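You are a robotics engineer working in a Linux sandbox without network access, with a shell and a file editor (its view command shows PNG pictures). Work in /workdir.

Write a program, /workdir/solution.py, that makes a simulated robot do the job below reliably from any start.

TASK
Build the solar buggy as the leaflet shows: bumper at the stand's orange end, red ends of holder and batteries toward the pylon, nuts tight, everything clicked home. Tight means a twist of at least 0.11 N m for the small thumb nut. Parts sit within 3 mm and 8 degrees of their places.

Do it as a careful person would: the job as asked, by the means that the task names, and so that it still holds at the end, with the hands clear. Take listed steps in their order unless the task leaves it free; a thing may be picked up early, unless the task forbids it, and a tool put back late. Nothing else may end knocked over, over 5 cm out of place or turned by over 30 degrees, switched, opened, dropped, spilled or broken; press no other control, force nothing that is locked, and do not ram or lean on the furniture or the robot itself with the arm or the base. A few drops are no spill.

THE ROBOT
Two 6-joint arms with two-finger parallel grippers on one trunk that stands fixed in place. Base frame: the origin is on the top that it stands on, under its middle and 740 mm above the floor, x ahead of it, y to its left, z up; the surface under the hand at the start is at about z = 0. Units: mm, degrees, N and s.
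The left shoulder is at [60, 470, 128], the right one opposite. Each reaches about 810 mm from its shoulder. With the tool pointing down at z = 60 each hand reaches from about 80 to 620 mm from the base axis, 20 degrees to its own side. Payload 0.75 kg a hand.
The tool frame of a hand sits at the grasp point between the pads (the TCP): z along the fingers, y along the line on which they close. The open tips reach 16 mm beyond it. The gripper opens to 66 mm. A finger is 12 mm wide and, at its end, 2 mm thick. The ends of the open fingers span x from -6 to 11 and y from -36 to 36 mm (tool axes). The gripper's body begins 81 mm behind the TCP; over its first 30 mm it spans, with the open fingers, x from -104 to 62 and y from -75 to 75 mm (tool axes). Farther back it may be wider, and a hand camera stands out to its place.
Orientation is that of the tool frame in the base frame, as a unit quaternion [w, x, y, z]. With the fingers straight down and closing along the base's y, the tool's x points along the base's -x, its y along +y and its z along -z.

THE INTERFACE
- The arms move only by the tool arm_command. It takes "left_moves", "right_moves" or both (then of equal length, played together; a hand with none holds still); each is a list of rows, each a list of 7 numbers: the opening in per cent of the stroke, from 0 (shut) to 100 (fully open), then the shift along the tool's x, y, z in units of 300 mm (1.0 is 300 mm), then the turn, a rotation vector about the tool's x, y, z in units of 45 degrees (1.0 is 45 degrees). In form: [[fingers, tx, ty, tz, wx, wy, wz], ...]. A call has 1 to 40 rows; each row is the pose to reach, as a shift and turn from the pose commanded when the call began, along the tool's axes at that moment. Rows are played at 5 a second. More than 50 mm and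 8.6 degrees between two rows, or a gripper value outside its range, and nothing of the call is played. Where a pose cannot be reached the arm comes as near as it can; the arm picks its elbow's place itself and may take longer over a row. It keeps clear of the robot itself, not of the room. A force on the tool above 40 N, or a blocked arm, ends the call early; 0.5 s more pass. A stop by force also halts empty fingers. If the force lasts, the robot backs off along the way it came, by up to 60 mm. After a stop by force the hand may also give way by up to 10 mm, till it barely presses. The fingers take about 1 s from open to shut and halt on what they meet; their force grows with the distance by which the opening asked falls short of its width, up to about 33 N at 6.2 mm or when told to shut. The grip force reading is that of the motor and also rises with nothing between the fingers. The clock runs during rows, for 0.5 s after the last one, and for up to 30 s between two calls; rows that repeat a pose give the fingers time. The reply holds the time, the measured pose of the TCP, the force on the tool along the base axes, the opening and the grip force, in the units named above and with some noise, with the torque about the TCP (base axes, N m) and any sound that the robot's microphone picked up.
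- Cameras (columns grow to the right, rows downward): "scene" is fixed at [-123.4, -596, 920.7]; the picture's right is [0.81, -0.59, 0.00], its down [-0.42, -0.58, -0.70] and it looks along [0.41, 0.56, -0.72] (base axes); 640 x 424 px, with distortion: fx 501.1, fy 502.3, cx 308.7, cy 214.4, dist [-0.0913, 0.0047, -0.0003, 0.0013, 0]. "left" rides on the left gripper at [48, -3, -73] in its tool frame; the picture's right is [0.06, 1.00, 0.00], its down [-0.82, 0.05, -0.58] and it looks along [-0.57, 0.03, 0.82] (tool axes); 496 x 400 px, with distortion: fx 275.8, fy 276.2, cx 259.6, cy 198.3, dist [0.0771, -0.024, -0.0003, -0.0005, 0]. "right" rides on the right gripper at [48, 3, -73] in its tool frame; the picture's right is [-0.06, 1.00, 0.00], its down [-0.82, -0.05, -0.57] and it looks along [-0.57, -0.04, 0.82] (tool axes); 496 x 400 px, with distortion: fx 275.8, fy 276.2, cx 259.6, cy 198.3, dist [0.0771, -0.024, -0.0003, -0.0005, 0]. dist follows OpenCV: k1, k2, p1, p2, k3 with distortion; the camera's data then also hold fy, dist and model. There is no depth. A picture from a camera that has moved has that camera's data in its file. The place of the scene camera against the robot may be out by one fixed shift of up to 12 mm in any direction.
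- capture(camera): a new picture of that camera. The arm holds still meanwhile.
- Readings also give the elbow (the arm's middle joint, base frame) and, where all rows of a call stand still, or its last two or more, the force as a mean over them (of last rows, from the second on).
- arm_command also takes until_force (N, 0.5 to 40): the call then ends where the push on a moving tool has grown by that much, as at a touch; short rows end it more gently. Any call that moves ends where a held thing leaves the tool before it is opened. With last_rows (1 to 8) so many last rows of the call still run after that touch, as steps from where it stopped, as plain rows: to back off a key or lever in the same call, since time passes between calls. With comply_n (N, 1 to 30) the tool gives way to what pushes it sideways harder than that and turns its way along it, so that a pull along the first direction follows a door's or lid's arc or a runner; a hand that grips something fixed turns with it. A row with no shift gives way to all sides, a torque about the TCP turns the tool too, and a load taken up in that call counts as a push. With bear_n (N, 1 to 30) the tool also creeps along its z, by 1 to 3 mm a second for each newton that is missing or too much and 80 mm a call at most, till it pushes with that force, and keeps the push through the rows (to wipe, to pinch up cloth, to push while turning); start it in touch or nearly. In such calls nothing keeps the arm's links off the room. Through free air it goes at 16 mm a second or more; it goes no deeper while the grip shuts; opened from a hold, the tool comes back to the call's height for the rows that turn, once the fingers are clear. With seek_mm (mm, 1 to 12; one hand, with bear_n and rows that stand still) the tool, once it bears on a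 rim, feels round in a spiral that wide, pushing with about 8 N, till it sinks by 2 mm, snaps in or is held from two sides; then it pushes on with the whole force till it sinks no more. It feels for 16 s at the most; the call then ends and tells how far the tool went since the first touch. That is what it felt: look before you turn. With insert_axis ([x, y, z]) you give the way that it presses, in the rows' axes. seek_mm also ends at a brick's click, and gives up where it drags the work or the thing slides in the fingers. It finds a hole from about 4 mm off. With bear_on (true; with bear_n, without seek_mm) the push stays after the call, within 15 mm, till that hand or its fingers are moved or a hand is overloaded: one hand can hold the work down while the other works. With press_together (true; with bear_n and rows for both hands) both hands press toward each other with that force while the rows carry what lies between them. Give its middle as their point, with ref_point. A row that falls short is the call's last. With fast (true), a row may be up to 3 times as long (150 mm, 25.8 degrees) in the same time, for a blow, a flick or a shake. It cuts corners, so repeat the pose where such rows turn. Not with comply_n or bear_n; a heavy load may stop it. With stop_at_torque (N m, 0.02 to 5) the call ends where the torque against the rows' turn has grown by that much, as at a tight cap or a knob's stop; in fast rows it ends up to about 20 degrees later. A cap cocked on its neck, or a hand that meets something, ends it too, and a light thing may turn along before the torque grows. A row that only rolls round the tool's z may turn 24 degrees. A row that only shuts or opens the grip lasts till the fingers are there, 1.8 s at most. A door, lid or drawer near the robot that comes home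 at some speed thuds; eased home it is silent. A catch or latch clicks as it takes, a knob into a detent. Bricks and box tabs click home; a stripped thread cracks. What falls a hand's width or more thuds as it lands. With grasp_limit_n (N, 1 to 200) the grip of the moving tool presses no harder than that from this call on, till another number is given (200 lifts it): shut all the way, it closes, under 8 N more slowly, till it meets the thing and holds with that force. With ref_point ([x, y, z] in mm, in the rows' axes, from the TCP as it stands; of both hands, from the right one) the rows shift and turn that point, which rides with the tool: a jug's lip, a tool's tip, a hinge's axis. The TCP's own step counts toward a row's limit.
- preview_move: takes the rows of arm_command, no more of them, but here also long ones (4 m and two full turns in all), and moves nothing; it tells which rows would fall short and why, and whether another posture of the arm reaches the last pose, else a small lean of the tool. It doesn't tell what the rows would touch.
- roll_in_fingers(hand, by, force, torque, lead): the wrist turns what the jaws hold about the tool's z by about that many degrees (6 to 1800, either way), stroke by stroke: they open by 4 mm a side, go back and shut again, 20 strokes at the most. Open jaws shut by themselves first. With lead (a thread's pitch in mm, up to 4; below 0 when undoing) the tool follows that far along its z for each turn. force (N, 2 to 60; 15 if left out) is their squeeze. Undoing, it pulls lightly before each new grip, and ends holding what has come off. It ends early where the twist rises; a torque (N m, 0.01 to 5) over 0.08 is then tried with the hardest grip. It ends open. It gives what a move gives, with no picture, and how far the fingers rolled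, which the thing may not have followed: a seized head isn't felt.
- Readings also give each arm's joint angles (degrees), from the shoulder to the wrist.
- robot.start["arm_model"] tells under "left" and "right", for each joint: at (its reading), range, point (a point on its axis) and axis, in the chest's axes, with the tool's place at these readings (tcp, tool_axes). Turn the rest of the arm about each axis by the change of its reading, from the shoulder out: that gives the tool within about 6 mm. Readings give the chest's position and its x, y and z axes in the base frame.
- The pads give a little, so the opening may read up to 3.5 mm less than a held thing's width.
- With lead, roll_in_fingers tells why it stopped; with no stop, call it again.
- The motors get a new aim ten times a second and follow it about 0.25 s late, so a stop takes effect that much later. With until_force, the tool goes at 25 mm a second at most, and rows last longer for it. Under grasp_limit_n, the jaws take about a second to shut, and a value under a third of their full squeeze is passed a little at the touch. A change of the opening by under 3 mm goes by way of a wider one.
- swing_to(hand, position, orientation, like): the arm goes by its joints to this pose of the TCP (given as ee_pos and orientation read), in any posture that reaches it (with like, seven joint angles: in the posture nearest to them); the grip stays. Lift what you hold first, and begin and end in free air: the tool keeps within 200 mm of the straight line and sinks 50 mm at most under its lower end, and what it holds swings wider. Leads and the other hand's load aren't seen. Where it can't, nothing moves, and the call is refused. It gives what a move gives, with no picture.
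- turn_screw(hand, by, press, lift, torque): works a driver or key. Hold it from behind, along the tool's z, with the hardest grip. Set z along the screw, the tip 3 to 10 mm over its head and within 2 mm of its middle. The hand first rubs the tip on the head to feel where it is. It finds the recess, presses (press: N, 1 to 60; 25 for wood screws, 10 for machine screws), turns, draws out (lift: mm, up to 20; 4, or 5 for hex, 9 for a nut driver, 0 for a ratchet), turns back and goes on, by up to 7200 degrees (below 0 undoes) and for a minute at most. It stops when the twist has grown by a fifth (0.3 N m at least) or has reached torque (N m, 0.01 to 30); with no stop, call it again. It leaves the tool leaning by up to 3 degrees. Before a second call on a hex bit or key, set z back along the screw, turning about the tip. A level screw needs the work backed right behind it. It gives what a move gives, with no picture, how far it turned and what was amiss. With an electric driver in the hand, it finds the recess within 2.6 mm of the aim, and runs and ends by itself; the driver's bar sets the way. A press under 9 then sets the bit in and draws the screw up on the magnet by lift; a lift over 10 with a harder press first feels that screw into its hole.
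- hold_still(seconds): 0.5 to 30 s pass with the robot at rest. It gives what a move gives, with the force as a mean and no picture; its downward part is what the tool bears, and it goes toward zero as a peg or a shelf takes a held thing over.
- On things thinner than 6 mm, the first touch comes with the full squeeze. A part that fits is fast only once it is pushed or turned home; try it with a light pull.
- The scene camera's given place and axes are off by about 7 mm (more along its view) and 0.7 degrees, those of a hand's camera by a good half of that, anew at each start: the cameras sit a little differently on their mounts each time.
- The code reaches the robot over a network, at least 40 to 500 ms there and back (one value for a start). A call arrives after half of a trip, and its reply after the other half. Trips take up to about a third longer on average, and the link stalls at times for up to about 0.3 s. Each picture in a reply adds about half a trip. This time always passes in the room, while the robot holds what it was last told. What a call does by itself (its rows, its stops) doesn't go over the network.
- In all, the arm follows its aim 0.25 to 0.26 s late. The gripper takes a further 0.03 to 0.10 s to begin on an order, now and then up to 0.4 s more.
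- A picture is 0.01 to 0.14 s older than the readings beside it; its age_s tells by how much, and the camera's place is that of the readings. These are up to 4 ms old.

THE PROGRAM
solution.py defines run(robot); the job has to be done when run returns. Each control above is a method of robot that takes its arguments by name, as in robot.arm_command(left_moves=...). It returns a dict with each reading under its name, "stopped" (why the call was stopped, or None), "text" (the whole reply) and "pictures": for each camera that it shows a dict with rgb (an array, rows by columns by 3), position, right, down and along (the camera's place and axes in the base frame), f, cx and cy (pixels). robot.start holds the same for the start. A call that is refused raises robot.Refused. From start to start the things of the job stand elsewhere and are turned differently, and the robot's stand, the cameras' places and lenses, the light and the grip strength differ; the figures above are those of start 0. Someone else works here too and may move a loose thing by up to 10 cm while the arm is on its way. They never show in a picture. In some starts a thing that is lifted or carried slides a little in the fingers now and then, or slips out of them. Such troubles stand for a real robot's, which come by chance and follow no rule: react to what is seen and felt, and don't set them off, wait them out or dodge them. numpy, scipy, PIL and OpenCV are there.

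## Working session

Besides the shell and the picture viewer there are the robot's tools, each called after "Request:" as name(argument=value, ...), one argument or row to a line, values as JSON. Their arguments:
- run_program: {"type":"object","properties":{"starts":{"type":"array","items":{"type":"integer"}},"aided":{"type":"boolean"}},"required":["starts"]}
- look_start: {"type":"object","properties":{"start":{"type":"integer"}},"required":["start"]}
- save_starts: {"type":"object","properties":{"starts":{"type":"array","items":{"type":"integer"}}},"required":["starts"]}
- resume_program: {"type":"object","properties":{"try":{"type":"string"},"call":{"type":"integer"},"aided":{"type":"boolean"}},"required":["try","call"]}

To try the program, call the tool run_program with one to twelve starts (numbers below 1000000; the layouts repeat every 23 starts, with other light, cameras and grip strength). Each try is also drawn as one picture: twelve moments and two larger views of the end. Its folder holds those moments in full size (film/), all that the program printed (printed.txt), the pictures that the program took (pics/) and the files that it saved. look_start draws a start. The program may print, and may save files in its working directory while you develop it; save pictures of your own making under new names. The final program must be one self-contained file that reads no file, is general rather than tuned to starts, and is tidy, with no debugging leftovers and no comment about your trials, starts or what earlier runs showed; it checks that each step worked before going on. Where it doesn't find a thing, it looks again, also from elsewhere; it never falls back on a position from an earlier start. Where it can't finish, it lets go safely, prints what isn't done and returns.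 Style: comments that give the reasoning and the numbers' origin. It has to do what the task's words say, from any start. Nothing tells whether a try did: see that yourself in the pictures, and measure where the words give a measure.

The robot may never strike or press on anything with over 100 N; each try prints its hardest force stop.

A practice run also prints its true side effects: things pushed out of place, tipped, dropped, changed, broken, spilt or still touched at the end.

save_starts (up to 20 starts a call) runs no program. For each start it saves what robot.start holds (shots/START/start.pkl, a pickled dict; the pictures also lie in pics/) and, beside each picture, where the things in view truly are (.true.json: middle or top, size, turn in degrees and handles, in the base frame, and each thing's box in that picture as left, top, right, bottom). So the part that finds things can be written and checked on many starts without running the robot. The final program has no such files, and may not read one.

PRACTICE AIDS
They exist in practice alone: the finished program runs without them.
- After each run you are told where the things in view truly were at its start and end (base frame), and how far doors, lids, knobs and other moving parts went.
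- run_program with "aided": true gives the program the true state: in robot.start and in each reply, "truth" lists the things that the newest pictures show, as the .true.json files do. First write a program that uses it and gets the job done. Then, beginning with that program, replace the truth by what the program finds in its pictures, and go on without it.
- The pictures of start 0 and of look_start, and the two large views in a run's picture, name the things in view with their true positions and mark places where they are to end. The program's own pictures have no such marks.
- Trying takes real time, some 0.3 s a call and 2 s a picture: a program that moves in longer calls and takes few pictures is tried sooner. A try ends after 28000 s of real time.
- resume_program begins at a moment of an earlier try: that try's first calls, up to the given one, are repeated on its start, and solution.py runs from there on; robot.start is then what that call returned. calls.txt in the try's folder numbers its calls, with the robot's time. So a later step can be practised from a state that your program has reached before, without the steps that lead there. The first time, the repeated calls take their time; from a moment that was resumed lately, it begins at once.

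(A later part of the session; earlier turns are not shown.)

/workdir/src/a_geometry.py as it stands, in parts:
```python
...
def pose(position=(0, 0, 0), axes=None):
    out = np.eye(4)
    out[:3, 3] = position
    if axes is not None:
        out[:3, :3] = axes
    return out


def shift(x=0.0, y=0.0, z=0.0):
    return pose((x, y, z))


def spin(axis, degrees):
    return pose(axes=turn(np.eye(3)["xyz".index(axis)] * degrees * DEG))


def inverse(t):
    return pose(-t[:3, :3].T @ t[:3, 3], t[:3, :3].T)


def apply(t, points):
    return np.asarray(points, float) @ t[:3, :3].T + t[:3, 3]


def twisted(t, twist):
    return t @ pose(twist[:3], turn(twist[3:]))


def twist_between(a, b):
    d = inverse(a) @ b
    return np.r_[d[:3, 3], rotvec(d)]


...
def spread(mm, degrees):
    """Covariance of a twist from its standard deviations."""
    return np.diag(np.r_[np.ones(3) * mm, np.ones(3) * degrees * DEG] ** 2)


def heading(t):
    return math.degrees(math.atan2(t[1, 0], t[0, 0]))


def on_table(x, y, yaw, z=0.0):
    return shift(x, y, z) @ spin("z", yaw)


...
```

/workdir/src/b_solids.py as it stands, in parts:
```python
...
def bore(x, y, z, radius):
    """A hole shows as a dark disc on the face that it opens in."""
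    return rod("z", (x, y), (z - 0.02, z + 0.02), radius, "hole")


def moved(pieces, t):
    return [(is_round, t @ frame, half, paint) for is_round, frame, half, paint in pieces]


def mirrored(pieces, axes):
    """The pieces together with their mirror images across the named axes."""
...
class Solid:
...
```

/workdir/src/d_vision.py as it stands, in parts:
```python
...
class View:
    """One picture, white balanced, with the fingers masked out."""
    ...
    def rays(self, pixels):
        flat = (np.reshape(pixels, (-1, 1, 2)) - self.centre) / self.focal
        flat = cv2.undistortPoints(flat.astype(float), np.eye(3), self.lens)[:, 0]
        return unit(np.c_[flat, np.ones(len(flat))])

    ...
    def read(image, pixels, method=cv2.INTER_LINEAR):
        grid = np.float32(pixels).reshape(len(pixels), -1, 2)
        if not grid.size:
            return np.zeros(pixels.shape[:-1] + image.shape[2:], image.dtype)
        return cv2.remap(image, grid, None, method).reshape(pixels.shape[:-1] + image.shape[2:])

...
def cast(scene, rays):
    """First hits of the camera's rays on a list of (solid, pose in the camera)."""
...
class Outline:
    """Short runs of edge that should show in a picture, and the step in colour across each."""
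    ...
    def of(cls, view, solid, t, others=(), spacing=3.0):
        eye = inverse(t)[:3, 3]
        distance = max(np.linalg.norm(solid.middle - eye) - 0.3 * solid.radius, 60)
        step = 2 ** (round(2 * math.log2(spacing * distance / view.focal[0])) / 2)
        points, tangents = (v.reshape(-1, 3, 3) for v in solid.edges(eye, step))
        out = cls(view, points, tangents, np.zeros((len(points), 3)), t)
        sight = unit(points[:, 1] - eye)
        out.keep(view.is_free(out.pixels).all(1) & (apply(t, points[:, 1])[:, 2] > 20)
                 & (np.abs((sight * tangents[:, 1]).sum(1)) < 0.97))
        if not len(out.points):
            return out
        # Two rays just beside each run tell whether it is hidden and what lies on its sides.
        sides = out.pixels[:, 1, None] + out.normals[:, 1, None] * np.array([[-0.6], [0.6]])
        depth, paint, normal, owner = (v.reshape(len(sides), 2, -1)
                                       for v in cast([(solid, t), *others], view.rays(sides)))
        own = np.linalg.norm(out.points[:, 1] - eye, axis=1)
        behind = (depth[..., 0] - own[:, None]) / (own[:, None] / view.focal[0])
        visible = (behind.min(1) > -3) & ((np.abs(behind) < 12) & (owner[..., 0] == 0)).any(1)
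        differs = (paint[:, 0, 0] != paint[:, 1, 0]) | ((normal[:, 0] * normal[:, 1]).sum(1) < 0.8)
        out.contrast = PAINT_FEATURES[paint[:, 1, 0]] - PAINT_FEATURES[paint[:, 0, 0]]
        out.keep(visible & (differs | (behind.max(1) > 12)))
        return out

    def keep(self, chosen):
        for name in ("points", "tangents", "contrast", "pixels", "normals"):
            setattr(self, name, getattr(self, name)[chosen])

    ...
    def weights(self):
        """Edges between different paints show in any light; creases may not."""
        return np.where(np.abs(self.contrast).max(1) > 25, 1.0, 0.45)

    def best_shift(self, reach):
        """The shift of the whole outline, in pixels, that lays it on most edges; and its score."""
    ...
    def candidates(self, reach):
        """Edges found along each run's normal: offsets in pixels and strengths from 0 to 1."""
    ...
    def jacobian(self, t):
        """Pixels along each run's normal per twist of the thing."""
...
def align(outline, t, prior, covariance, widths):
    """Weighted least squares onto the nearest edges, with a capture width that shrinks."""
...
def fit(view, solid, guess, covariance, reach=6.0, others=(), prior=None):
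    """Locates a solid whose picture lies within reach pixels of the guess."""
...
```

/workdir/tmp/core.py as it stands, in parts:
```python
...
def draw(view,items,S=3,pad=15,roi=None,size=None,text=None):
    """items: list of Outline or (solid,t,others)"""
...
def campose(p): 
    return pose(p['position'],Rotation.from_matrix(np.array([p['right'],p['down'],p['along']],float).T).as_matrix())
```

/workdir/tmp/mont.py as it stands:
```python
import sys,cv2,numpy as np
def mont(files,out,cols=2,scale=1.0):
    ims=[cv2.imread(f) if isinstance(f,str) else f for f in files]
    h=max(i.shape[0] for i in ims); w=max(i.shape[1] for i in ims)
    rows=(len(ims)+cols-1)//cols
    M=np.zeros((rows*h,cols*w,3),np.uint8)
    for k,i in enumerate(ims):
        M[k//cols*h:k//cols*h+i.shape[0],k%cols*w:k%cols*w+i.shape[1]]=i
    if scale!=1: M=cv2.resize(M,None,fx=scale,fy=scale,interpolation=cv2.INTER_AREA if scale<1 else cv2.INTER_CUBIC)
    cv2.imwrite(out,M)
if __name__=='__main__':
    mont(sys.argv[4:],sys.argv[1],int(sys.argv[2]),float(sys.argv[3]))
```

View /workdir/tmp/m.png

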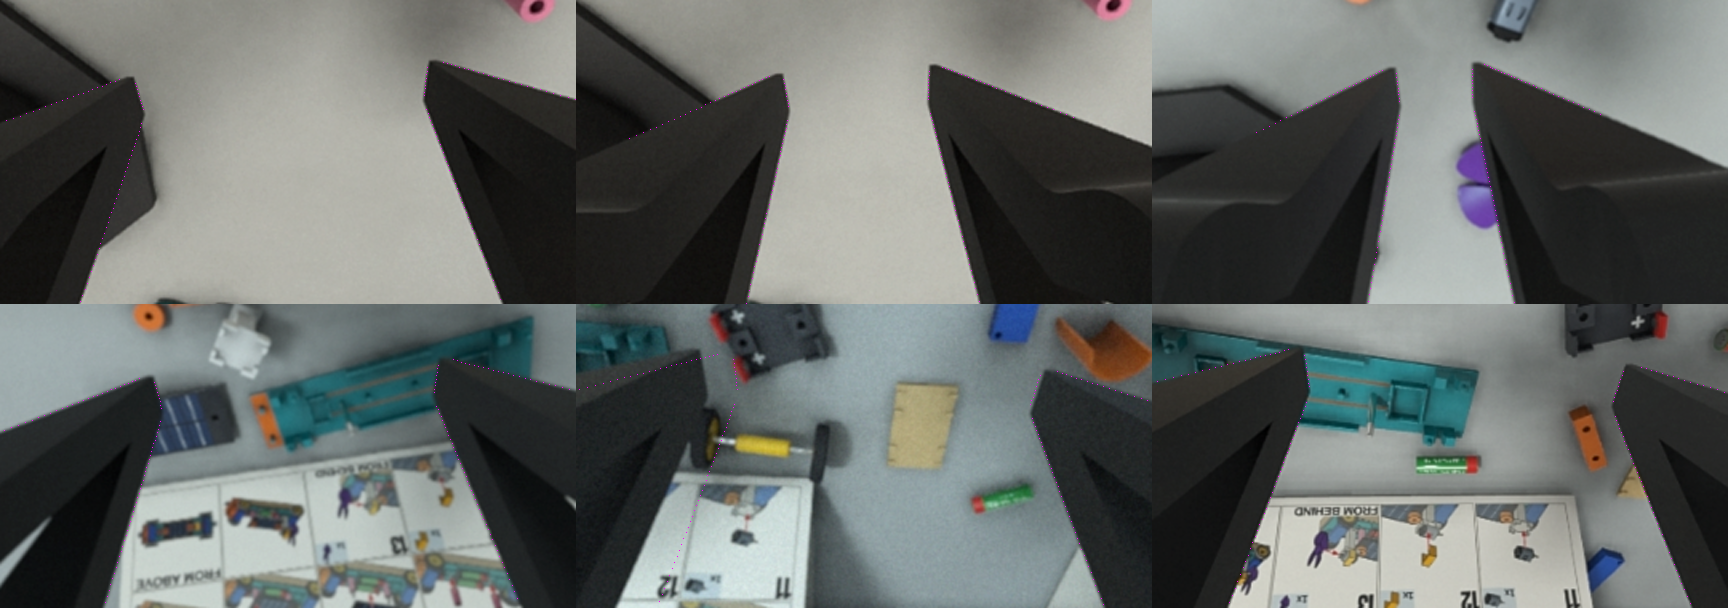

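```bash
cd /workdir/tmp; cat > shapes.py <<'E'
from core import *
import core
core.FINGER=[(16,-3,7,2),(-20,-16,16,17.5),(-48,-27,29,23),(-66,-32,33,24)]
class P(dict):
    __getattr__=dict.__getitem__
def ring(x,hx,hy,w,z,paint):
    return moved(mirrored(box((hx-w,hx),hy,z,paint),'x')+mirrored(box(hx-w,(hy-w,hy),z,paint),'y'),shift(x))
def chassis(p):
    o=box(116,29,(0,p.t),'teal')+box((p.o0,p.o1),p.oy,(p.t,p.t+.04),'orange')
    o+=mirrored(rod('z',(p.bx,p.by),(p.t,p.bz),p.br,'teal')+box(p.rx,(p.ry,29),(p.t,p.rz),'teal')+box((p.c0,p.c1),(p.cy0,p.cy1),(p.t,p.t+.04),'orange'),'y')
    for ax in (p.af,p.ar):
        o+=moved(mirrored(box((p.k0,p.k1),(p.ky0,p.ky1),(p.t,p.kz),'teal'),'xy')+rod('z',(p.px,p.py),(p.kz,p.pz),p.pr,'teal')+rod('z',(-p.px,-p.py),(p.kz,p.pz),p.pr,'teal'),shift(ax))
    o+=ring(p.sx,p.shx,p.shy,p.sw,(p.t,p.sz),'teal')+ring(p.yx,p.yhx,p.yhy,p.sw,(p.t,p.yz),'teal')
    o+=moved(mirrored(rod('z',(p.hx,0),(p.t,p.hz),p.br,'teal')+rod('z',(p.post,0),(p.t,p.tz),p.postr,'teal')+rod('z',(p.post,0),(p.tz,p.top),p.postr,'steel'),'x'),shift(p.mid))
    return o
def stand(p):
    o=box((-p.L,p.ox),p.W,(0,p.h),'wood')+box((p.ox,p.L),p.W,(0,p.h),'orange')
    for s,c in ((1,'orange'),(-1,'grey')):
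        o+=box((s*p.e0,s*p.e1),p.y1,(p.h,p.h2),c)+mirrored(box((s*p.r0,s*p.e0),(p.y0,p.y1),(p.h,p.h2),c),'y')+box((s*p.L,s*p.tx),p.ty,(0,2),'steel')
    return o
def axle(p):
    return moved(rod('y',(0,0),p.sl,p.sr,'yellow')+rod('y',(0,0),p.w0,p.ar,'steel')+mirrored(rod('y',(0,0),(p.w0,p.w1),p.R,'black')+rod('y',(0,0),(p.w0-.05,p.w1+.05),p.hr,'yellow'),'y'),shift(z=21.7))
def keeper(p): return box(p.x,28,(0,p.z),'blue')+bore(p.hx,p.hy,p.z,p.r)+bore(-p.hx,-p.hy,p.z,p.r)
def bumper(p): return box(p.x,28,(0,p.z),'orange')+mirrored(bore(0,p.hy,p.z,p.r),'y')
def switch(p): return box(p.x,11,(0,p.z),'black')+box(p.rx,p.ry,(p.z,p.rz),'red')
def holder(p):
    o=box(p.x,25,(0,p.t),'black')+mirrored(box((p.b0,p.b1),p.by,(p.t,p.bz),'black')+bore(p.hx,0,p.bz,p.r),'x')
    o+=mirrored(box((p.s0,p.e0),(p.sy,25),(p.t,p.sz),'black'),'xy')
    o+=mirrored(box((p.e0,p.x),(p.ey0,p.ey1),(p.t,p.ez),'black')+box((-p.r0,-p.r1),(p.ey0,p.ey1),(p.rz0,p.rz),'red')+box((p.px-p.pl,p.px+p.pl),(p.py-p.pw,p.py+p.pw),(p.t,p.t+.04),'white')+box((p.px-p.pw,p.px+p.pw),(p.py-p.pl,p.py+p.pl),(p.t,p.t+.04),'white'),'y')
    return o
def battery(p): return rod('x',(0,7.1),(-p.L,p.a),p.r,'green')+rod('x',(0,7.1),(p.a,p.b),p.r,'red')
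def spacer(p): return rod('z',(0,0),(0,36),p.r,'pink')+bore(0,0,36,p.hr)
def nut(p): return rod('z',(0,0),(0,p.z),10.5,'orange')+bore(0,0,p.z,p.hr)
def panel(p):
    o=box(52,p.y,(0,p.z),'black')+mirrored(bore(p.hx,0,p.z,p.r),'x')+box(p.cx,p.cy,(p.z,p.z+.02),'cell')
    return o+mirrored(box((p.l0-p.lw,p.l0+p.lw),(1,p.cy-1),(p.z,p.z+.06),'white')+box((p.l1-p.lw,p.l1+p.lw),(1,p.cy-1),(p.z,p.z+.06),'white'),'xy')
def motor(p):
    o=[]
    for a,b,c in ((p.x0,p.x1,'slate'),(p.x1,p.x2,'black')):
        o+=box((a,b),p.fy,(0,15),c)+mirrored(rod('x',(10-p.r,7.5),(a,b),p.r,c),'y')
    return o+rod('x',(0,7.5),(p.b0,p.x0),p.br,'brass')+rod('x',(0,7.5),(p.s0,p.b0),1,'white')+mirrored(box((p.v0,p.v1),(p.vy0,p.vy1),(15,15.04),'hole'),'y')
def clip(p): return box(p.x,p.y,(p.z0,p.z),'yellow')+mirrored(box(p.x,(p.y0,p.y),(0,p.z0),'yellow'),'y')
def pylon(p):
    return box(p.fx,p.fy,(0,p.fz),'white')+box(p.cx,p.cy,(p.fz,p.p0),'white')+box(p.px,p.py,(p.p0,p.p1),'white')+mirrored(box((p.ax,p.px),(p.ay,p.py),(p.p1,67),'white')+box((p.bx,p.px),(p.by,p.ay),(p.p1,p.bz),'white'),'xy')
PAR=dict(
 chassis=P(t=3,o0=99,o1=115.5,oy=28.5,bx=107,by=16,bz=11,br=2.3,rx=35,ry=26.5,rz=11,c0=-53,c1=52,cy0=7,cy1=9.5,af=83,ar=-92,k0=4,k1=12,ky0=20,ky1=28,kz=14,px=8.5,py=24,pz=19,pr=1.8,sx=60,shx=8.5,shy=13.5,sw=2.2,sz=8,yx=-65,yhx=12,yhy=15,yz=9,hx=19,hz=11,post=40,postr=2.4,tz=44,top=54.5,mid=0),
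 stand=P(L=119,W=32,h=20,ox=90,e0=117,e1=119.5,y0=29.7,y1=32,h2=25,r0=58,tx=135,ty=8),
 axle=P(sl=17,sr=5.2,w0=36,w1=45.5,ar=1.6,R=21.7,hr=14),keeper=P(x=12,z=10,hx=8.5,hy=24,r=2.3),bumper=P(x=7,z=14,hy=16,r=2.8),switch=P(x=6,z=16,rx=4.5,ry=8,rz=18),
 holder=P(x=29,t=2.5,b0=12,b1=26,by=7,bz=9,hx=19,r=2.8,s0=14,e0=26.5,sy=22.5,sz=10,ey0=7.5,ey1=23,ez=16,r0=26.5,r1=29.5,rz0=2.5,rz=18,px=-17,py=15,pl=4,pw=1),
 battery=P(L=25,a=14,b=24,r=7.1),spacer=P(r=7,hr=3),nut=P(z=13,hr=2.8),panel=P(y=28,z=4,hx=40,r=3,cx=33,cy=25,l0=8,l1=24,lw=.5),
 motor=P(x0=-11,x1=9,x2=14,fy=6,r=7.4,b0=-14,br=3,s0=-22,v0=-2,v1=5,vy0=1.7,vy1=3.7),clip=P(x=6,y=14,y0=11.5,z0=17,z=20),
 pylon=P(fx=9.5,fy=12,fz=7,cx=6,cy=7,p0=58,p1=62,px=16,py=14,ax=7,ay=10.5,bx=13,by=6,bz=67))
if os.path.exists('par.pkl'):
    for k,v in pickle.load(open('par.pkl','rb')).items(): PAR[k].update({a:b for a,b in v.items() if a in PAR[k]})
def save(): pickle.dump({k:dict(v) for k,v in PAR.items()},open('par.pkl','wb'))
def solid(n): return Solid(globals()[n](PAR[n]))
def shapefit(name,obs,fixed=(),its=(3,3,2,2,1.5,1.5,1,1,1),sig=1.5):
    """obs: list of [view,T,prior,cov]"""
    par=PAR[name];keys=[k for k in par if k not in fixed];f=globals()[name];v0=np.array([par[k] for k in keys],float)
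    for wd in its:
        S=Solid(f(par));Sd=[Solid(f(P({**par,k:par[k]+.01}))) for k in keys];nk=len(keys)
        n=nk+6*len(obs);H=np.zeros((n,n));b=np.zeros(n);Q=[]
        for gi,ob in enumerate(obs):
            view,T,pr,C=ob;o=Outline.of(view,S,T,(),2.0);pt=o.points[:,1]
            loc=np.einsum('mij,nmi->nmj',S.frames[:,:3,:3],pt[:,None]-S.frames[:,:3,3]);u=loc/S.halves
            e=abs(abs(loc)-S.halves);out=np.maximum(abs(loc)-S.halves,0).sum(2)
            d=np.where(S.round,abs(np.hypot(loc[...,0],loc[...,1])-S.halves[:,0]),np.sort(e,2)[...,:2].sum(2))+out
            pc=d.argmin(1);u=u[np.arange(len(pt)),pc]
            Jp=o.jacobian(T)
            Js=np.array([((np.einsum('nij,nj->ni',s.frames[pc,:3,:3],u*s.halves[pc])+s.frames[pc,:3,3]-pt)*Jp[:,:3]).sum(1)/.01 for s in Sd]).T
            off,st=o.candidates(2*wd+1);near=st*np.exp(-.5*(off/wd)**2);tot=near.sum(1);w=o.weights()*tot/(tot+.25)*2;r=(near*off).sum(1)/(tot+1e-9)
            Q.append(o.weights()@near.max(1)/o.weights().sum())
            idx=np.r_[:nk,nk+6*gi+np.arange(6)];Jm=np.c_[Js,Jp];H[np.ix_(idx,idx)]+=Jm.T*w@Jm;b[idx]+=Jm.T@(w*r)
            K=np.linalg.inv(C);i6=idx[-6:];H[np.ix_(i6,i6)]+=K;b[i6]+=K@twist_between(T,pr)
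        H[:nk,:nk]+=np.eye(nk)/sig**2;b[:nk]+=(v0-np.array([par[k] for k in keys]))/sig**2
        d=np.linalg.solve(H,b)
        for k,x in zip(keys,d):par[k]+=x
        for gi,ob in enumerate(obs):ob[1]=twisted(ob[1],d[nk+6*gi:][:6])
    sd=np.sqrt(np.diag(np.linalg.inv(H)))
    print(name,np.array(Q),' '.join(f'{k}={par[k]:.1f}'+('?' if s>.35 else '') for k,s in zip(keys,sd)))
MOUNT=pickle.load(open('mounts.pkl','rb'))
def nominal(h):
    s=1 if h=='left' else -1
    return pose([47.7,-2.85*s,-73.2],Rotation.from_matrix(np.array([[0.06*s,0.9982,0],[-0.8169,0.049*s,-0.5746],[-0.5736,0.0347*s,0.8184]]).T).as_matrix())
def gains(pics):
    a=np.concatenate([p['rgb'][:140:3,::3].reshape(-1,3) for p in pics]).astype(float);a=a[a.mean(1)>np.percentile(a.mean(1),30)]
    return 1/np.median(a/a.mean(1)[:,None],0)
def load(run,start):
    m,log=pickle.load(open(f'../runs/{run}/log.pkl','rb'));out=[]
    G={h:gains([r['pictures'][h] for hh,n,r in log if hh==h]) for h in ('left','right')}
    for h,n,r in log:
        p=r['pictures'][h];M=MOUNT[start,h]@shift(0,0,1.4)
        out.append((h,n,View(p,G[h],M,66),campose(p)@inverse(nominal(h))@inverse(M)))
    return m,out
E
cat > s1.py <<'E'
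from shapes import *
m,L=load('005_start0',0)
W=dict(chassis=on_table(131,-4,-107),stand=on_table(333,-4,-90),axle=on_table(236,334,5),keeper=on_table(239,150,-107),bumper=on_table(392,253,-142),switch=on_table(529,-280,-120),holder=on_table(485,143,113),battery=on_table(351,157,112),spacer=on_table(363,-348,0),nut=on_table(261,-95,0),panel=on_table(475,-174,-101,12),motor=on_table(310,-315,-65),clip=on_table(270,-20,0),pylon=on_table(303,-208,30))
OBS={}
for name in W:
    S=solid(name);obs=[]
    for h,n,view,cam in L:
        if not n.startswith(name): continue
        res=[]
        for yaw in {'holder':(0,180),'battery':(0,180),'motor':range(0,360,30),'pylon':range(0,180,15),'clip':(-10,0,10)}.get(name,(0,)):
          for sc in (0.95,1,1.05):
            g=inverse(cam)@W[name]@spin('z',yaw);g[:3,3]*=sc
            t0=time.time()
            r=fit(view,S,g,spread(10,(3,3,5)),32);res.append((r.quality,yaw,r.pose,g))
        q,yaw,t,g=max(res,key=lambda x:x[0]);obs.append([view,t,g,spread(10,(2,2,5)),cam])
        tw=cam@t;print(name,round(q,2),yaw,tw[:3,3],round(heading(tw)),tw[:2,2]/DEG)
    OBS[name]=obs
pickle.dump(OBS,open('obs.pkl','wb'))
E
time python3 s1.py
```

```text
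chassis 0.25 0 [132.99  -8.47  10.88] -111 [-0.76 -1.43]
chassis 0.27 0 [133.7    0.24   7.92] -110 [ 3.58 -3.47]
chassis 0.23 0 [136.37   4.95  -5.32] -109 [-1.25 -3.74]
chassis 0.27 0 [130.06   2.25   9.69] -109 [ 3.07 -2.19]
chassis 0.25 0 [130.21   6.99  -3.69] -108 [ 3.48 -3.24]
chassis 0.31 0 [122.75   9.47  -0.91] -109 [ 5.02 -1.62]
chassis 0.37 0 [124.11   5.88  -4.33] -109 [ 3.7  -5.56]
chassis 0.42 0 [119.88   8.67  -1.95] -110 [ 5.02 -1.23]
stand 0.52 0 [342.77  -7.64  -1.21] -93 [-6.3  -1.44]
stand 0.36 0 [342.29  -8.09   9.81] -94 [ 2.98 -0.76]
stand 0.44 0 [337.95  -1.84  12.85] -94 [ 0.83 -7.58]
stand 0.22 0 [333.41  -4.48   1.25] -91 [-2.12 -1.17]
stand 0.6 0 [333.95  -2.08   2.72] -95 [ 0.35 -1.22]
stand 0.26 0 [336.16  -1.     7.27] -90 [3.03 2.78]
stand 0.76 0 [335.5  -11.     1.24] -91 [-1.18 -0.86]
stand 0.55 0 [333.59 -15.48  -2.19] -91 [-2.23  0.96]
stand 0.76 0 [333.2  -10.75   0.76] -91 [-1.    0.37]
axle 0.55 0 [240.51 334.09   0.97] 3 [ 0.24 -0.53]
axle 0.53 0 [237.83 332.05  -0.97] 4 [-0.22  0.08]
axle 0.58 0 [235.76 335.05   0.02] 4 [ 0.13 -0.57]
keeper 0.83 0 [243.34 148.27   0.5 ] -109 [-2.11 -1.29]
keeper 0.84 0 [240.77 146.86   0.59] -109 [-1.21 -0.05]
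keeper 0.84 0 [239.61 149.22   1.18] -108 [-1.08  0.64]
bumper 0.89 0 [395.16 253.     1.17] -144 [-1.65 -1.53]
bumper 0.9 0 [393.05 250.48   0.1 ] -144 [-0.91 -0.81]
bumper 0.92 0 [391.03 252.62  -0.19] -144 [-0.35 -0.51]
switch 0.76 0 [ 535.01 -276.86   -6.95] -122 [ 2.71 -5.01]
switch 0.83 0 [ 532.34 -280.06   -7.61] -126 [ 3.76 -4.55]
switch 0.8 0 [ 534.69 -274.05   -5.58] -125 [-0.05 -1.41]
holder 0.48 0 [489.47 141.26  -0.49] 112 [-1.85 -1.91]
holder 0.5 0 [488.08 140.15   1.16] 111 [-1.16  0.16]
holder 0.48 0 [487.3  143.53   2.8 ] 112 [ 0.89 -1.09]
battery 0.68 0 [352.07 156.66   5.15] 113 [ 1.2  -2.72]
battery 0.69 0 [352.98 148.65  -8.1 ] 112 [-3.94  9.79]
battery 0.83 0 [346.92 157.18  -7.43] 113 [-1.85  4.5 ]
spacer 0.91 0 [ 364.9  -344.85   -0.84] 0 [-1.14 -1.81]
spacer 0.82 0 [ 365.46 -341.07   -0.74] 0 [-1.3 -2.5]
spacer 0.89 0 [ 360.75 -341.41   -3.17] 0 [-0.95 -1.58]
nut 0.9 0 [262.47 -91.27  -3.93] 0 [-4.17 -1.24]
nut 0.9 0 [259.89 -84.88  -2.82] 0 [-0.57 -7.83]
nut 0.91 0 [253.03 -88.19  -4.55] 0 [ 4.29 -1.71]
panel 0.43 0 [ 475.62 -170.34   14.82] -106 [ 1.71 -4.39]
panel 0.46 0 [ 474.69 -170.49   13.93] -107 [ 1.63 -2.81]
panel 0.48 0 [ 476.9  -169.58   13.75] -106 [ 0.75 -3.18]
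motor 0.67 0 [ 311.54 -312.54    0.83] -69 [-2.87 -4.77]
motor 0.67 0 [ 312.86 -310.06   -0.87] -70 [-2.54 -3.16]
motor 0.67 0 [ 309.95 -311.09    0.95] -70 [0.8  2.05]
clip 0.85 10 [267.45 -14.69  -4.03] 1 [-0.41 -1.75]
clip 0.91 0 [265.27 -10.17  -3.  ] 1 [ 0.52 -2.81]
clip 0.73 -10 [259.24 -10.89  -6.01] 0 [-1.15 -3.39]
pylon 0.48 90 [ 316.68 -226.3    -5.  ] 116 [-1.6   0.68]
pylon 0.45 90 [ 316.95 -223.69   -0.38] 116 [-2.17  1.74]
pylon 0.51 90 [ 312.43 -222.18   -3.36] 118 [-1.92  1.63]
real	0m10.617s
user	0m9.474s
sys	0m2.241s
```

```bash
cd /workdir/tmp; cat > s2.py <<'E'
from shapes import *
OBS=pickle.load(open('obs.pkl','rb'));ims=[]
names=sys.argv[1].split(',');size=int(sys.argv[2]);sel=[int(x) for x in sys.argv[3].split(',')]
for name in names:
    obs=OBS[name]
    for ob in obs: ob[3]=spread(10,(2,2,5))
    o4=[ob[:4] for ob in obs]
    shapefit(name,o4,fixed={'battery':('r',),'axle':('R',),'keeper':('x',),'panel':('y',),'spacer':('r',),'stand':()}.get(name,()))
    for a,b in zip(obs,o4):a[1]=b[1]
    S=solid(name)
    ims+=[draw(obs[k][0],[(S,obs[k][1])],size=size,pad=6) for k in sel if k<len(obs)]
mont(ims,'m.png',int(sys.argv[4]))
save();pickle.dump(OBS,open('obs.pkl','wb'))
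E
python3 s2.py axle,keeper,bumper,switch,holder,battery,spacer,nut,panel,motor,clip,pylon 270 0,1 6
```

```text
axle [0.77 0.74 0.83] sl=19.5 sr=5.1 w0=37.3 w1=47.3 ar=1.8 hr=15.7
keeper [0.87 0.89 0.88] z=9.6 hx=8.0 hy=24.1 r=2.1
bumper [0.9  0.94 0.95] x=6.9 z=14.2? hy=16.1 r=2.6
switch [0.86 0.88 0.89] x=6.0 z=15.5? rx=4.3 ry=7.2 rz=17.7?
holder [0.69 0.68 0.77] x=29.7 t=1.8 b0=13.1 b1=29.4 by=7.5 bz=8.5 hx=20.1 r=2.8 s0=13.0 e0=26.6 sy=22.9 sz=8.6? ey0=7.5 ey1=22.5 ez=17.2? r0=26.8 r1=29.2 rz0=7.1? rz=17.5? px=-18.0 py=15.0 pl=4.2 pw=1.2
battery [0.92 0.73 0.77] L=25.8? a=14.8? b=23.9?
spacer [0.92 0.83 0.9 ] hr=2.9
nut [0.95 0.93 0.95] z=9.6? hr=2.8
panel [0.76 0.71 0.83] z=0.4 hx=42.1 r=3.0 cx=33.5 cy=25.1 l0=8.5 l1=25.6 lw=1.1
motor [0.77 0.71 0.75] x0=-10.9? x1=9.9? x2=15.4? fy=7.1 r=7.8 b0=-16.0? br=2.8 s0=-22.7? v0=-2.0? v1=5.0? vy0=1.7? vy1=3.7?
clip [0.91 0.97 0.92] x=6.3 y=14.1? y0=10.5 z0=17.9? z=18.7?
pylon [0.61 0.53 0.61] fx=9.4 fy=12.4 fz=6.5? cx=6.8 cy=8.0 p0=59.3? p1=61.0 px=15.7? py=13.8 ax=6.5 ay=10.6 bx=13.4 by=5.5 bz=68.0
```

View /workdir/tmp/m.png

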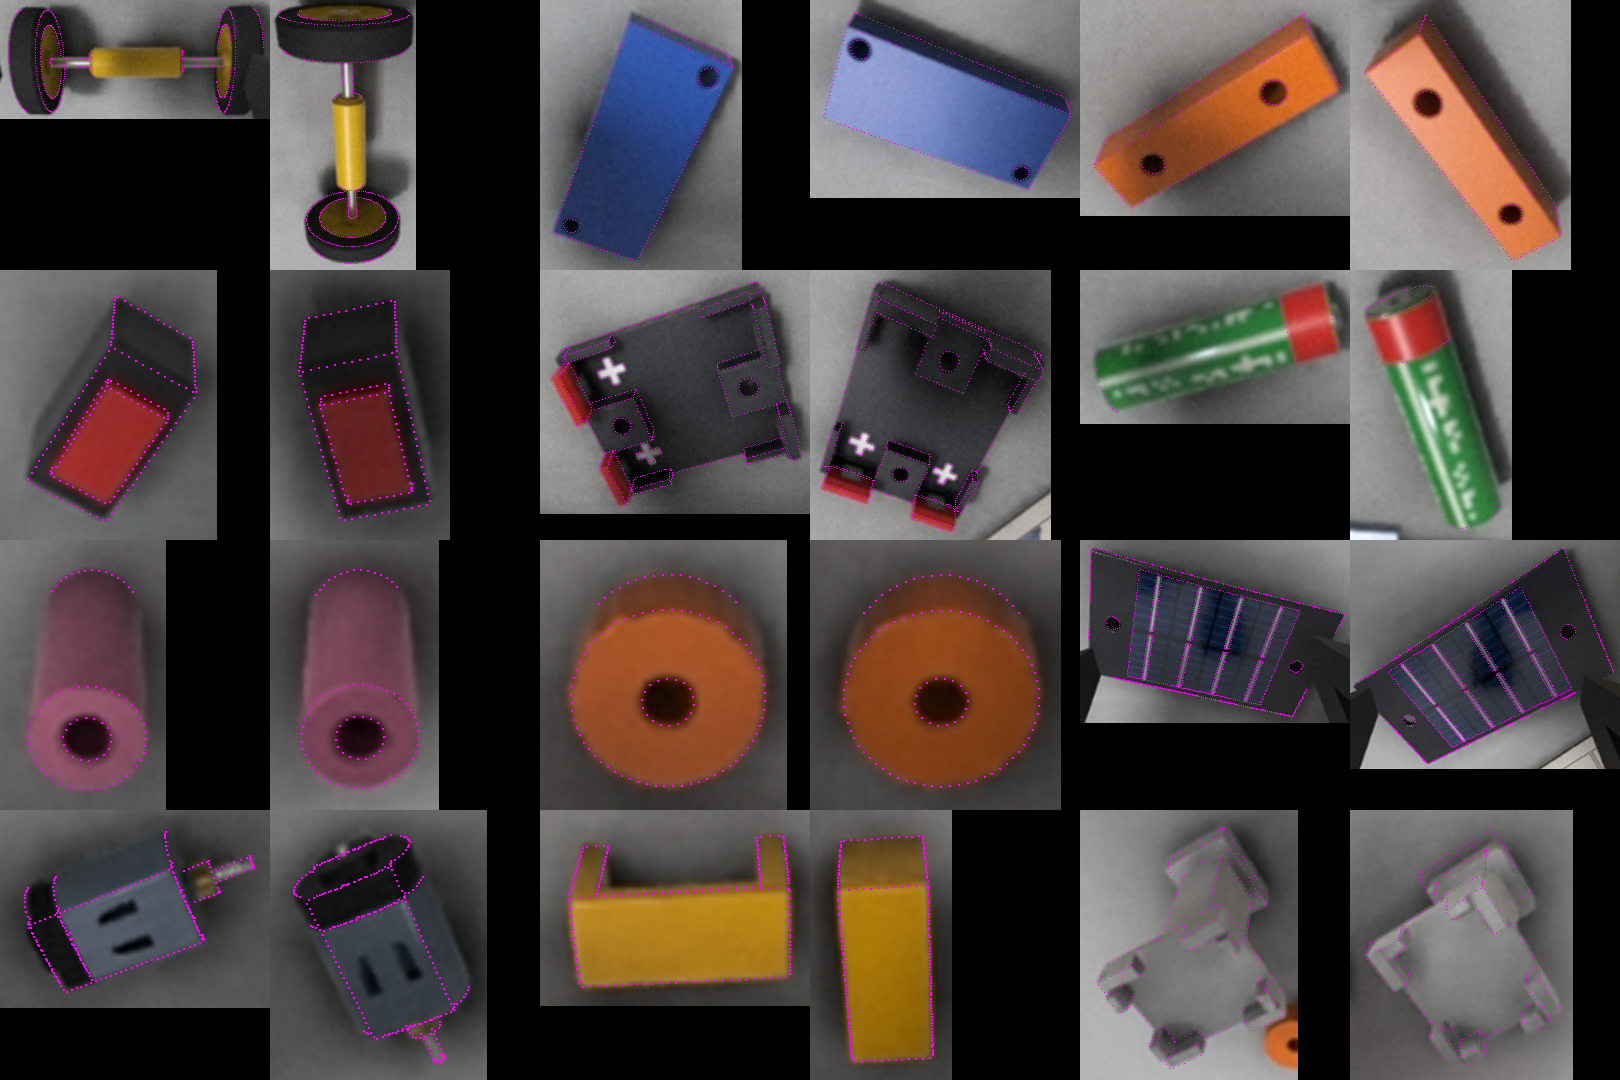

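```bash
cd /workdir/src; python3 - <<'E'
s=open('d_vision.py').read()
old=s[s.index("        depth, paint, normal, owner = (v.reshape(len(sides)"):s.index("        differs = (paint")]
new='''        rays = view.rays(sides)
        depth, paint, normal, owner = (v.reshape(len(sides), 2, -1) for v in cast([(solid, t), *others], rays))
        own = np.linalg.norm(out.points[:, 1] - eye, axis=1)
        behind = (depth[..., 0] - own[:, None]) / (own[:, None] / view.focal[0])
        slack = 1.2 + 1.5 / np.maximum(np.abs((rays.reshape(normal.shape) * normal).sum(2)), 0.1)
        visible = (behind > -slack).all(1) & ((behind < slack) & (owner[..., 0] == 0)).any(1)
'''
s=s.replace(old,new).replace("(behind.max(1) > 12)","(behind > slack + 4).any(1)")
open('d_vision.py','w').write(s)
E
cd ../tmp; cat > s3.py <<'E'
from shapes import *
OBS=pickle.load(open('obs.pkl','rb'))
def coarse(view,S,g,C,reach=30):
    o=Outline.of(view,S,g);o.keep(o.weights()>.9)
    o.keep(slice(None,None,1+len(o.points)//150))
    w=o.normals[:,1]@o.best_shift(reach)[0];rows=o.jacobian(g)
    t=twisted(g,np.linalg.solve(rows.T@rows/len(rows)*8+np.linalg.inv(C),rows.T@w/len(rows)*8))
    o=Outline.of(view,S,t);o.keep(o.weights()>.9)
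    t=align(o,t,g,C,(7,7,6,5,4,3)).pose
    return fit(view,S,t,C,0,prior=g)
if __name__=='__main__':
  for name,W in (('chassis',on_table(131,-4,-107)),('stand',on_table(335,-7,-92))):
    S=solid(name)
    for ob in OBS[name]:
        g=inverse(ob[4])@W
        r=max((coarse(ob[0],S,g@spin('z',a),spread(8,3)) for a in (-4,-2,0,2)),key=lambda r:r.quality)
        ob[1]=r.pose;ob[2]=g;tw=ob[4]@r.pose;print(name,round(r.quality,2),tw[:3,3],round(heading(tw)),tw[:2,2]/DEG)
  pickle.dump(OBS,open('obs.pkl','wb'))
E
python3 s3.py; python3 s2.py chassis,stand 550 1,2,5 3 >/dev/null; python3 s3.py >/dev/null; python3 s2.py chassis,stand 560 2,5,7 3
```

```text
chassis 0.47 [135.05   0.02   4.03] -112 [ 0.85 -2.34]
chassis 0.43 [129.64   1.28  -3.39] -113 [ 8.77 -6.42]
chassis 0.45 [130.36   0.04   4.26] -112 [ 1.39 -1.96]
chassis 0.37 [128.12   3.48   2.72] -112 [ 1.7  -2.08]
chassis 0.43 [125.97   6.54   1.29] -112 [ 1.46 -1.09]
chassis 0.45 [123.93   8.11   2.48] -111 [1.71 0.63]
chassis 0.43 [122.05   8.4    2.64] -111 [2.31 0.13]
chassis 0.51 [117.44  10.95  -7.09] -110 [ 9.8  -2.71]
stand 0.66 [340.36  -6.28   5.35] -95 [-0.1  -2.59]
stand 0.68 [341.87  -4.03   5.52] -95 [ 0.45 -1.99]
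stand 0.68 [339.75  -2.71   5.37] -95 [ 0.56 -2.48]
stand 0.79 [332.71  -4.98   1.39] -95 [ 0.64 -1.75]
stand 0.64 [333.74  -4.66   2.21] -95 [ 0.12 -2.38]
stand 0.75 [331.42  -3.14   1.47] -95 [ 0.48 -2.38]
stand 0.74 [335.3  -11.38   1.88] -91 [-1.19 -0.4 ]
stand 0.7 [334.12 -11.89   2.12] -91 [-1.35 -0.74]
stand 0.75 [333.41 -11.29   1.93] -91 [-0.96  1.15]
chassis [0.79 0.76 0.79 0.78 0.81 0.79 0.79 0.76] t=2.4 o0=100.3 o1=114.3 oy=28.1 bx=107.4 by=16.1 bz=11.4 br=2.2 rx=36.2 ry=26.4 rz=10.0 c0=-55.8 c1=51.7 cy0=8.8 cy1=11.3 af=85.5 ar=-96.4 k0=2.8 k1=11.9 ky0=20.0 ky1=27.9 kz=16.0 px=9.0 py=25.0 pz=16.9 pr=3.2 sx=60.1 shx=8.3 shy=13.5 sw=-0.1 sz=6.8 yx=-68.2 yhx=12.3 yhy=14.7 yz=9.5 hx=20.0 hz=9.6 post=42.0 postr=2.5 tz=40.6 top=52.1 mid=-2.5
stand [0.8  0.82 0.82 0.83 0.71 0.79 0.81 0.76 0.78] L=119.2? W=32.2 h=19.8 ox=90.8? e0=117.3? e1=119.4? y0=30.1 y1=32.2 h2=26.2 r0=60.0 tx=132.1? ty=7.6
```

View /workdir/tmp/m.png

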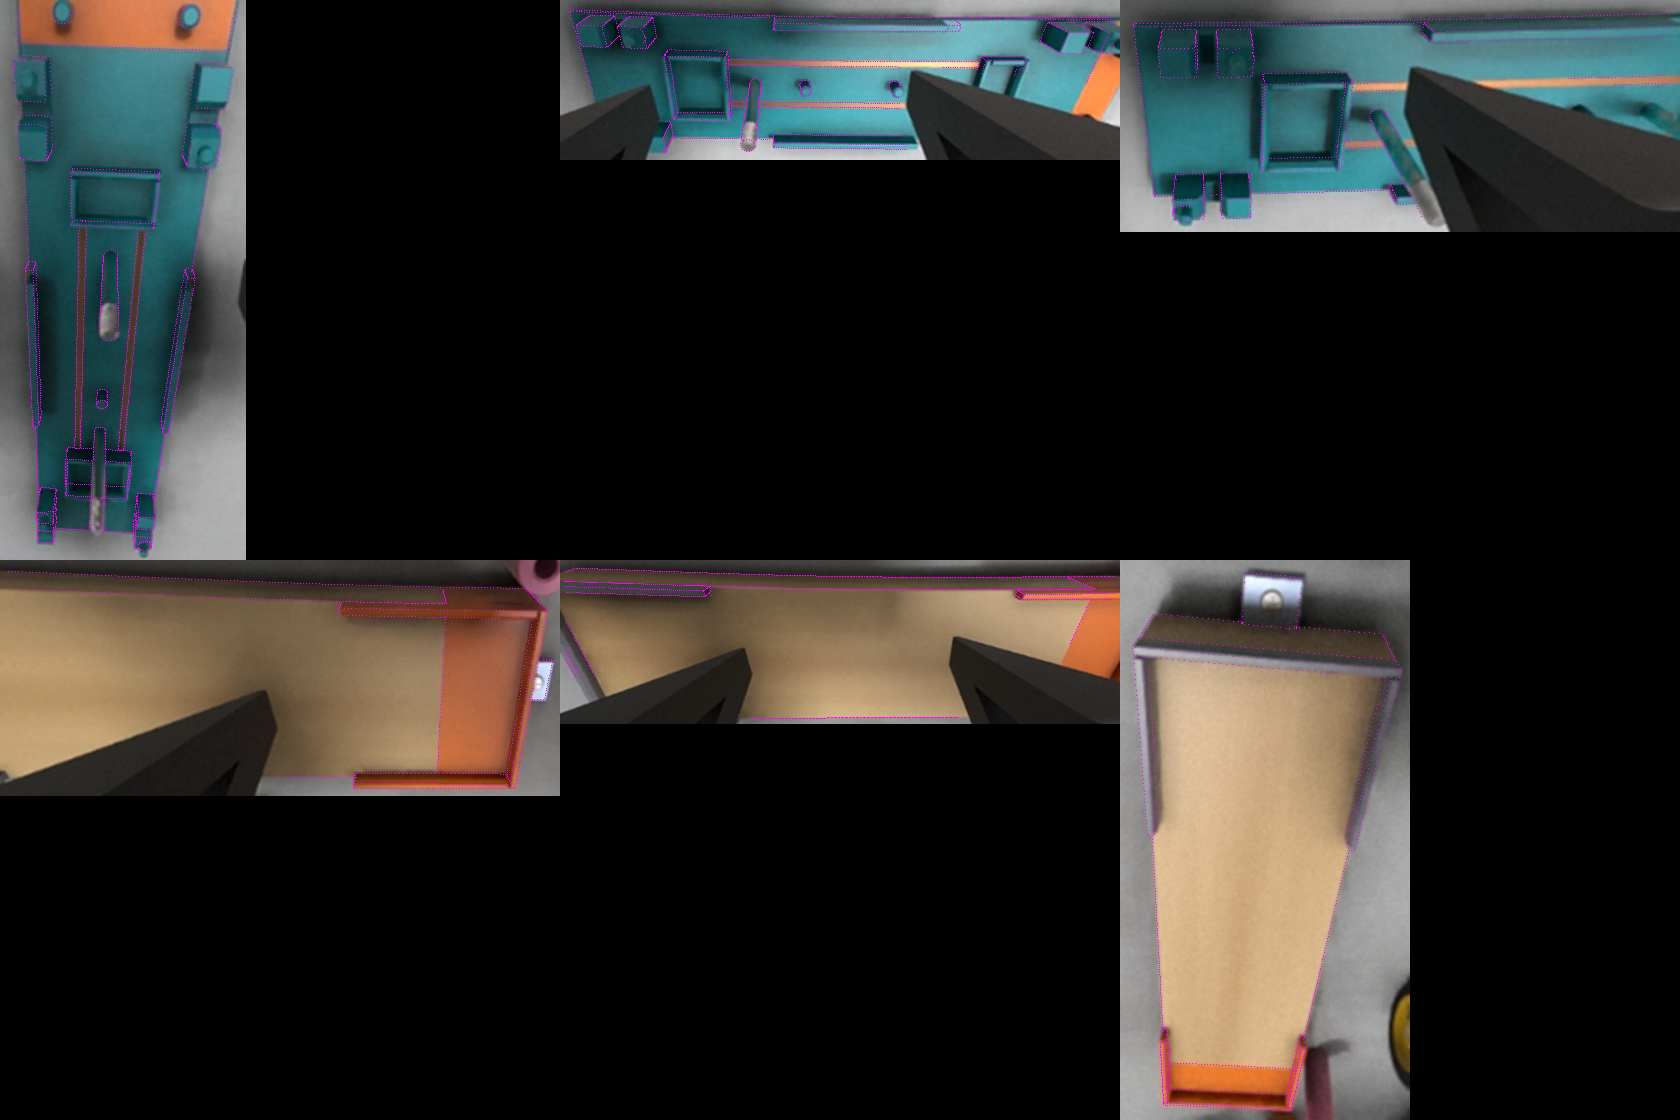

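```bash
cd /workdir/tmp; cat > s4.py <<'E'
from shapes import *
from s3 import coarse
from kin import Kin
PAR['chassis'].update(sw=2.2,pr=1.8,pz=20,px=8,py=24);PAR['panel'].update(z=1.5);save()
NAME={'buggy chassis':'chassis','wheel axle':'axle','panel spacer':'spacer','roof panel':'panel','buggy motor':'motor','axle keeper':'keeper','bumper':'bumper','twin cell holder':'holder','solar battery':'battery','switch block':'switch','small thumb nut':'nut','motor pylon':'pylon'}
def truth(start):
    out=[]
    for t in json.load(open(f'../shots/{start}/pics/000_scene.true.json'))['things']:
        n=NAME[t['name']]
        if n in('battery','motor','pylon'):continue
        out.append([n,on_table(*t['centre'][:2],t['yaw'],14.3 if n=='panel' else 0)])
    return out
if __name__=='__main__':
  SOL={n:solid(n) for n in PAR}
  for start,runs,st in ((0,('005_start0','006_start0'),on_table(334,-8,-90)),(6,('006_start6',),None)):
    objs=truth(start);pics=[]
    if st is not None: objs.append(['stand',st])
    for run in runs:
        m,L=load(run,start)
        for h,n,view,cam in L:
            if n in('gap','side'):continue
            # all things in view as one solid
            vis=[k for k,(nm,T) in enumerate(objs) if len(Outline.of(view,SOL[nm],inverse(cam)@T,(),4).points)>6]
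            if not vis: continue
            F=pose(apply(cam,[0,0,cam[2,3]]))
            S=Solid(sum((moved(globals()[objs[k][0]](PAR[objs[k][0]]),inverse(F)@objs[k][1]) for k in vis),[]))
            g=inverse(cam)@F
            r=max((coarse(view,S,g@spin('z',a),spread(8,3),22) for a in (-4,-2,0,2,4)),key=lambda r:r.quality)
            c=F@inverse(r.pose);fits=[]
            for k in vis:
                f=fit(view,SOL[objs[k][0]],inverse(c)@objs[k][1],spread(2,1.5),3)
                if f.quality>.55 and f.runs>8:fits.append((k,f.pose,f.information))
            pics.append((h,cam,c,fits,r.quality))
    print(start,np.array([p[4] for p in pics]),[len(p[3]) for p in pics])
    pickle.dump((m,objs,pics),open(f'ba{start}.pkl','wb'))
E
time python3 s4.py
```

```text
0 [0.69 0.53 0.86 0.66 0.57 0.61 0.62 0.75 0.63 0.85 0.58 0.69 0.61 0.74 0.71 0.7  0.61 0.67 0.62 0.71 0.61 0.65 0.71 0.54 0.61 0.56 0.83 0.71 0.71 0.73 0.72 0.76 0.74 0.77 0.68 0.65 0.55 0.64 0.67
 0.6  0.6  0.68 0.77 0.72 0.71 0.64 0.61 0.58 0.7  0.55 0.59 0.61 0.53 0.7  0.66 0.6  0.63 0.7  0.69 0.69 0.65 0.63 0.62 0.61 0.62 0.62 0.63 0.61 0.66 0.63 0.57 0.69 0.73 0.54 0.67 0.68 0.67 0.62
 0.65 0.63 0.62 0.62 0.59 0.75] [3, 5, 1, 5, 7, 4, 2, 2, 7, 1, 5, 4, 3, 4, 3, 2, 4, 4, 5, 2, 4, 2, 1, 4, 4, 1, 1, 1, 2, 1, 3, 1, 3, 1, 4, 2, 4, 4, 2, 2, 4, 1, 2, 3, 3, 2, 5, 4, 2, 6, 3, 1, 0, 1, 6, 5, 4, 2, 4, 5, 5, 7, 9, 10, 4, 6, 8, 5, 3, 4, 6, 7, 2, 5, 5, 6, 6, 12, 9, 6, 9, 11, 7, 3]
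6 [0.72 0.8  0.69 0.82 0.79 0.72 0.65 0.57 0.66 0.69 0.71 0.63 0.62 0.75 0.58 0.67 0.71 0.64 0.69 0.64 0.6  0.65 0.65 0.68 0.71 0.67 0.63 0.66 0.59] [2, 3, 4, 2, 3, 4, 6, 3, 6, 6, 5, 7, 9, 5, 6, 4, 2, 3, 3, 2, 6, 8, 7, 4, 4, 5, 6, 4, 4]
real	0m29.559s
user	0m38.647s
sys	0m1.071s
```

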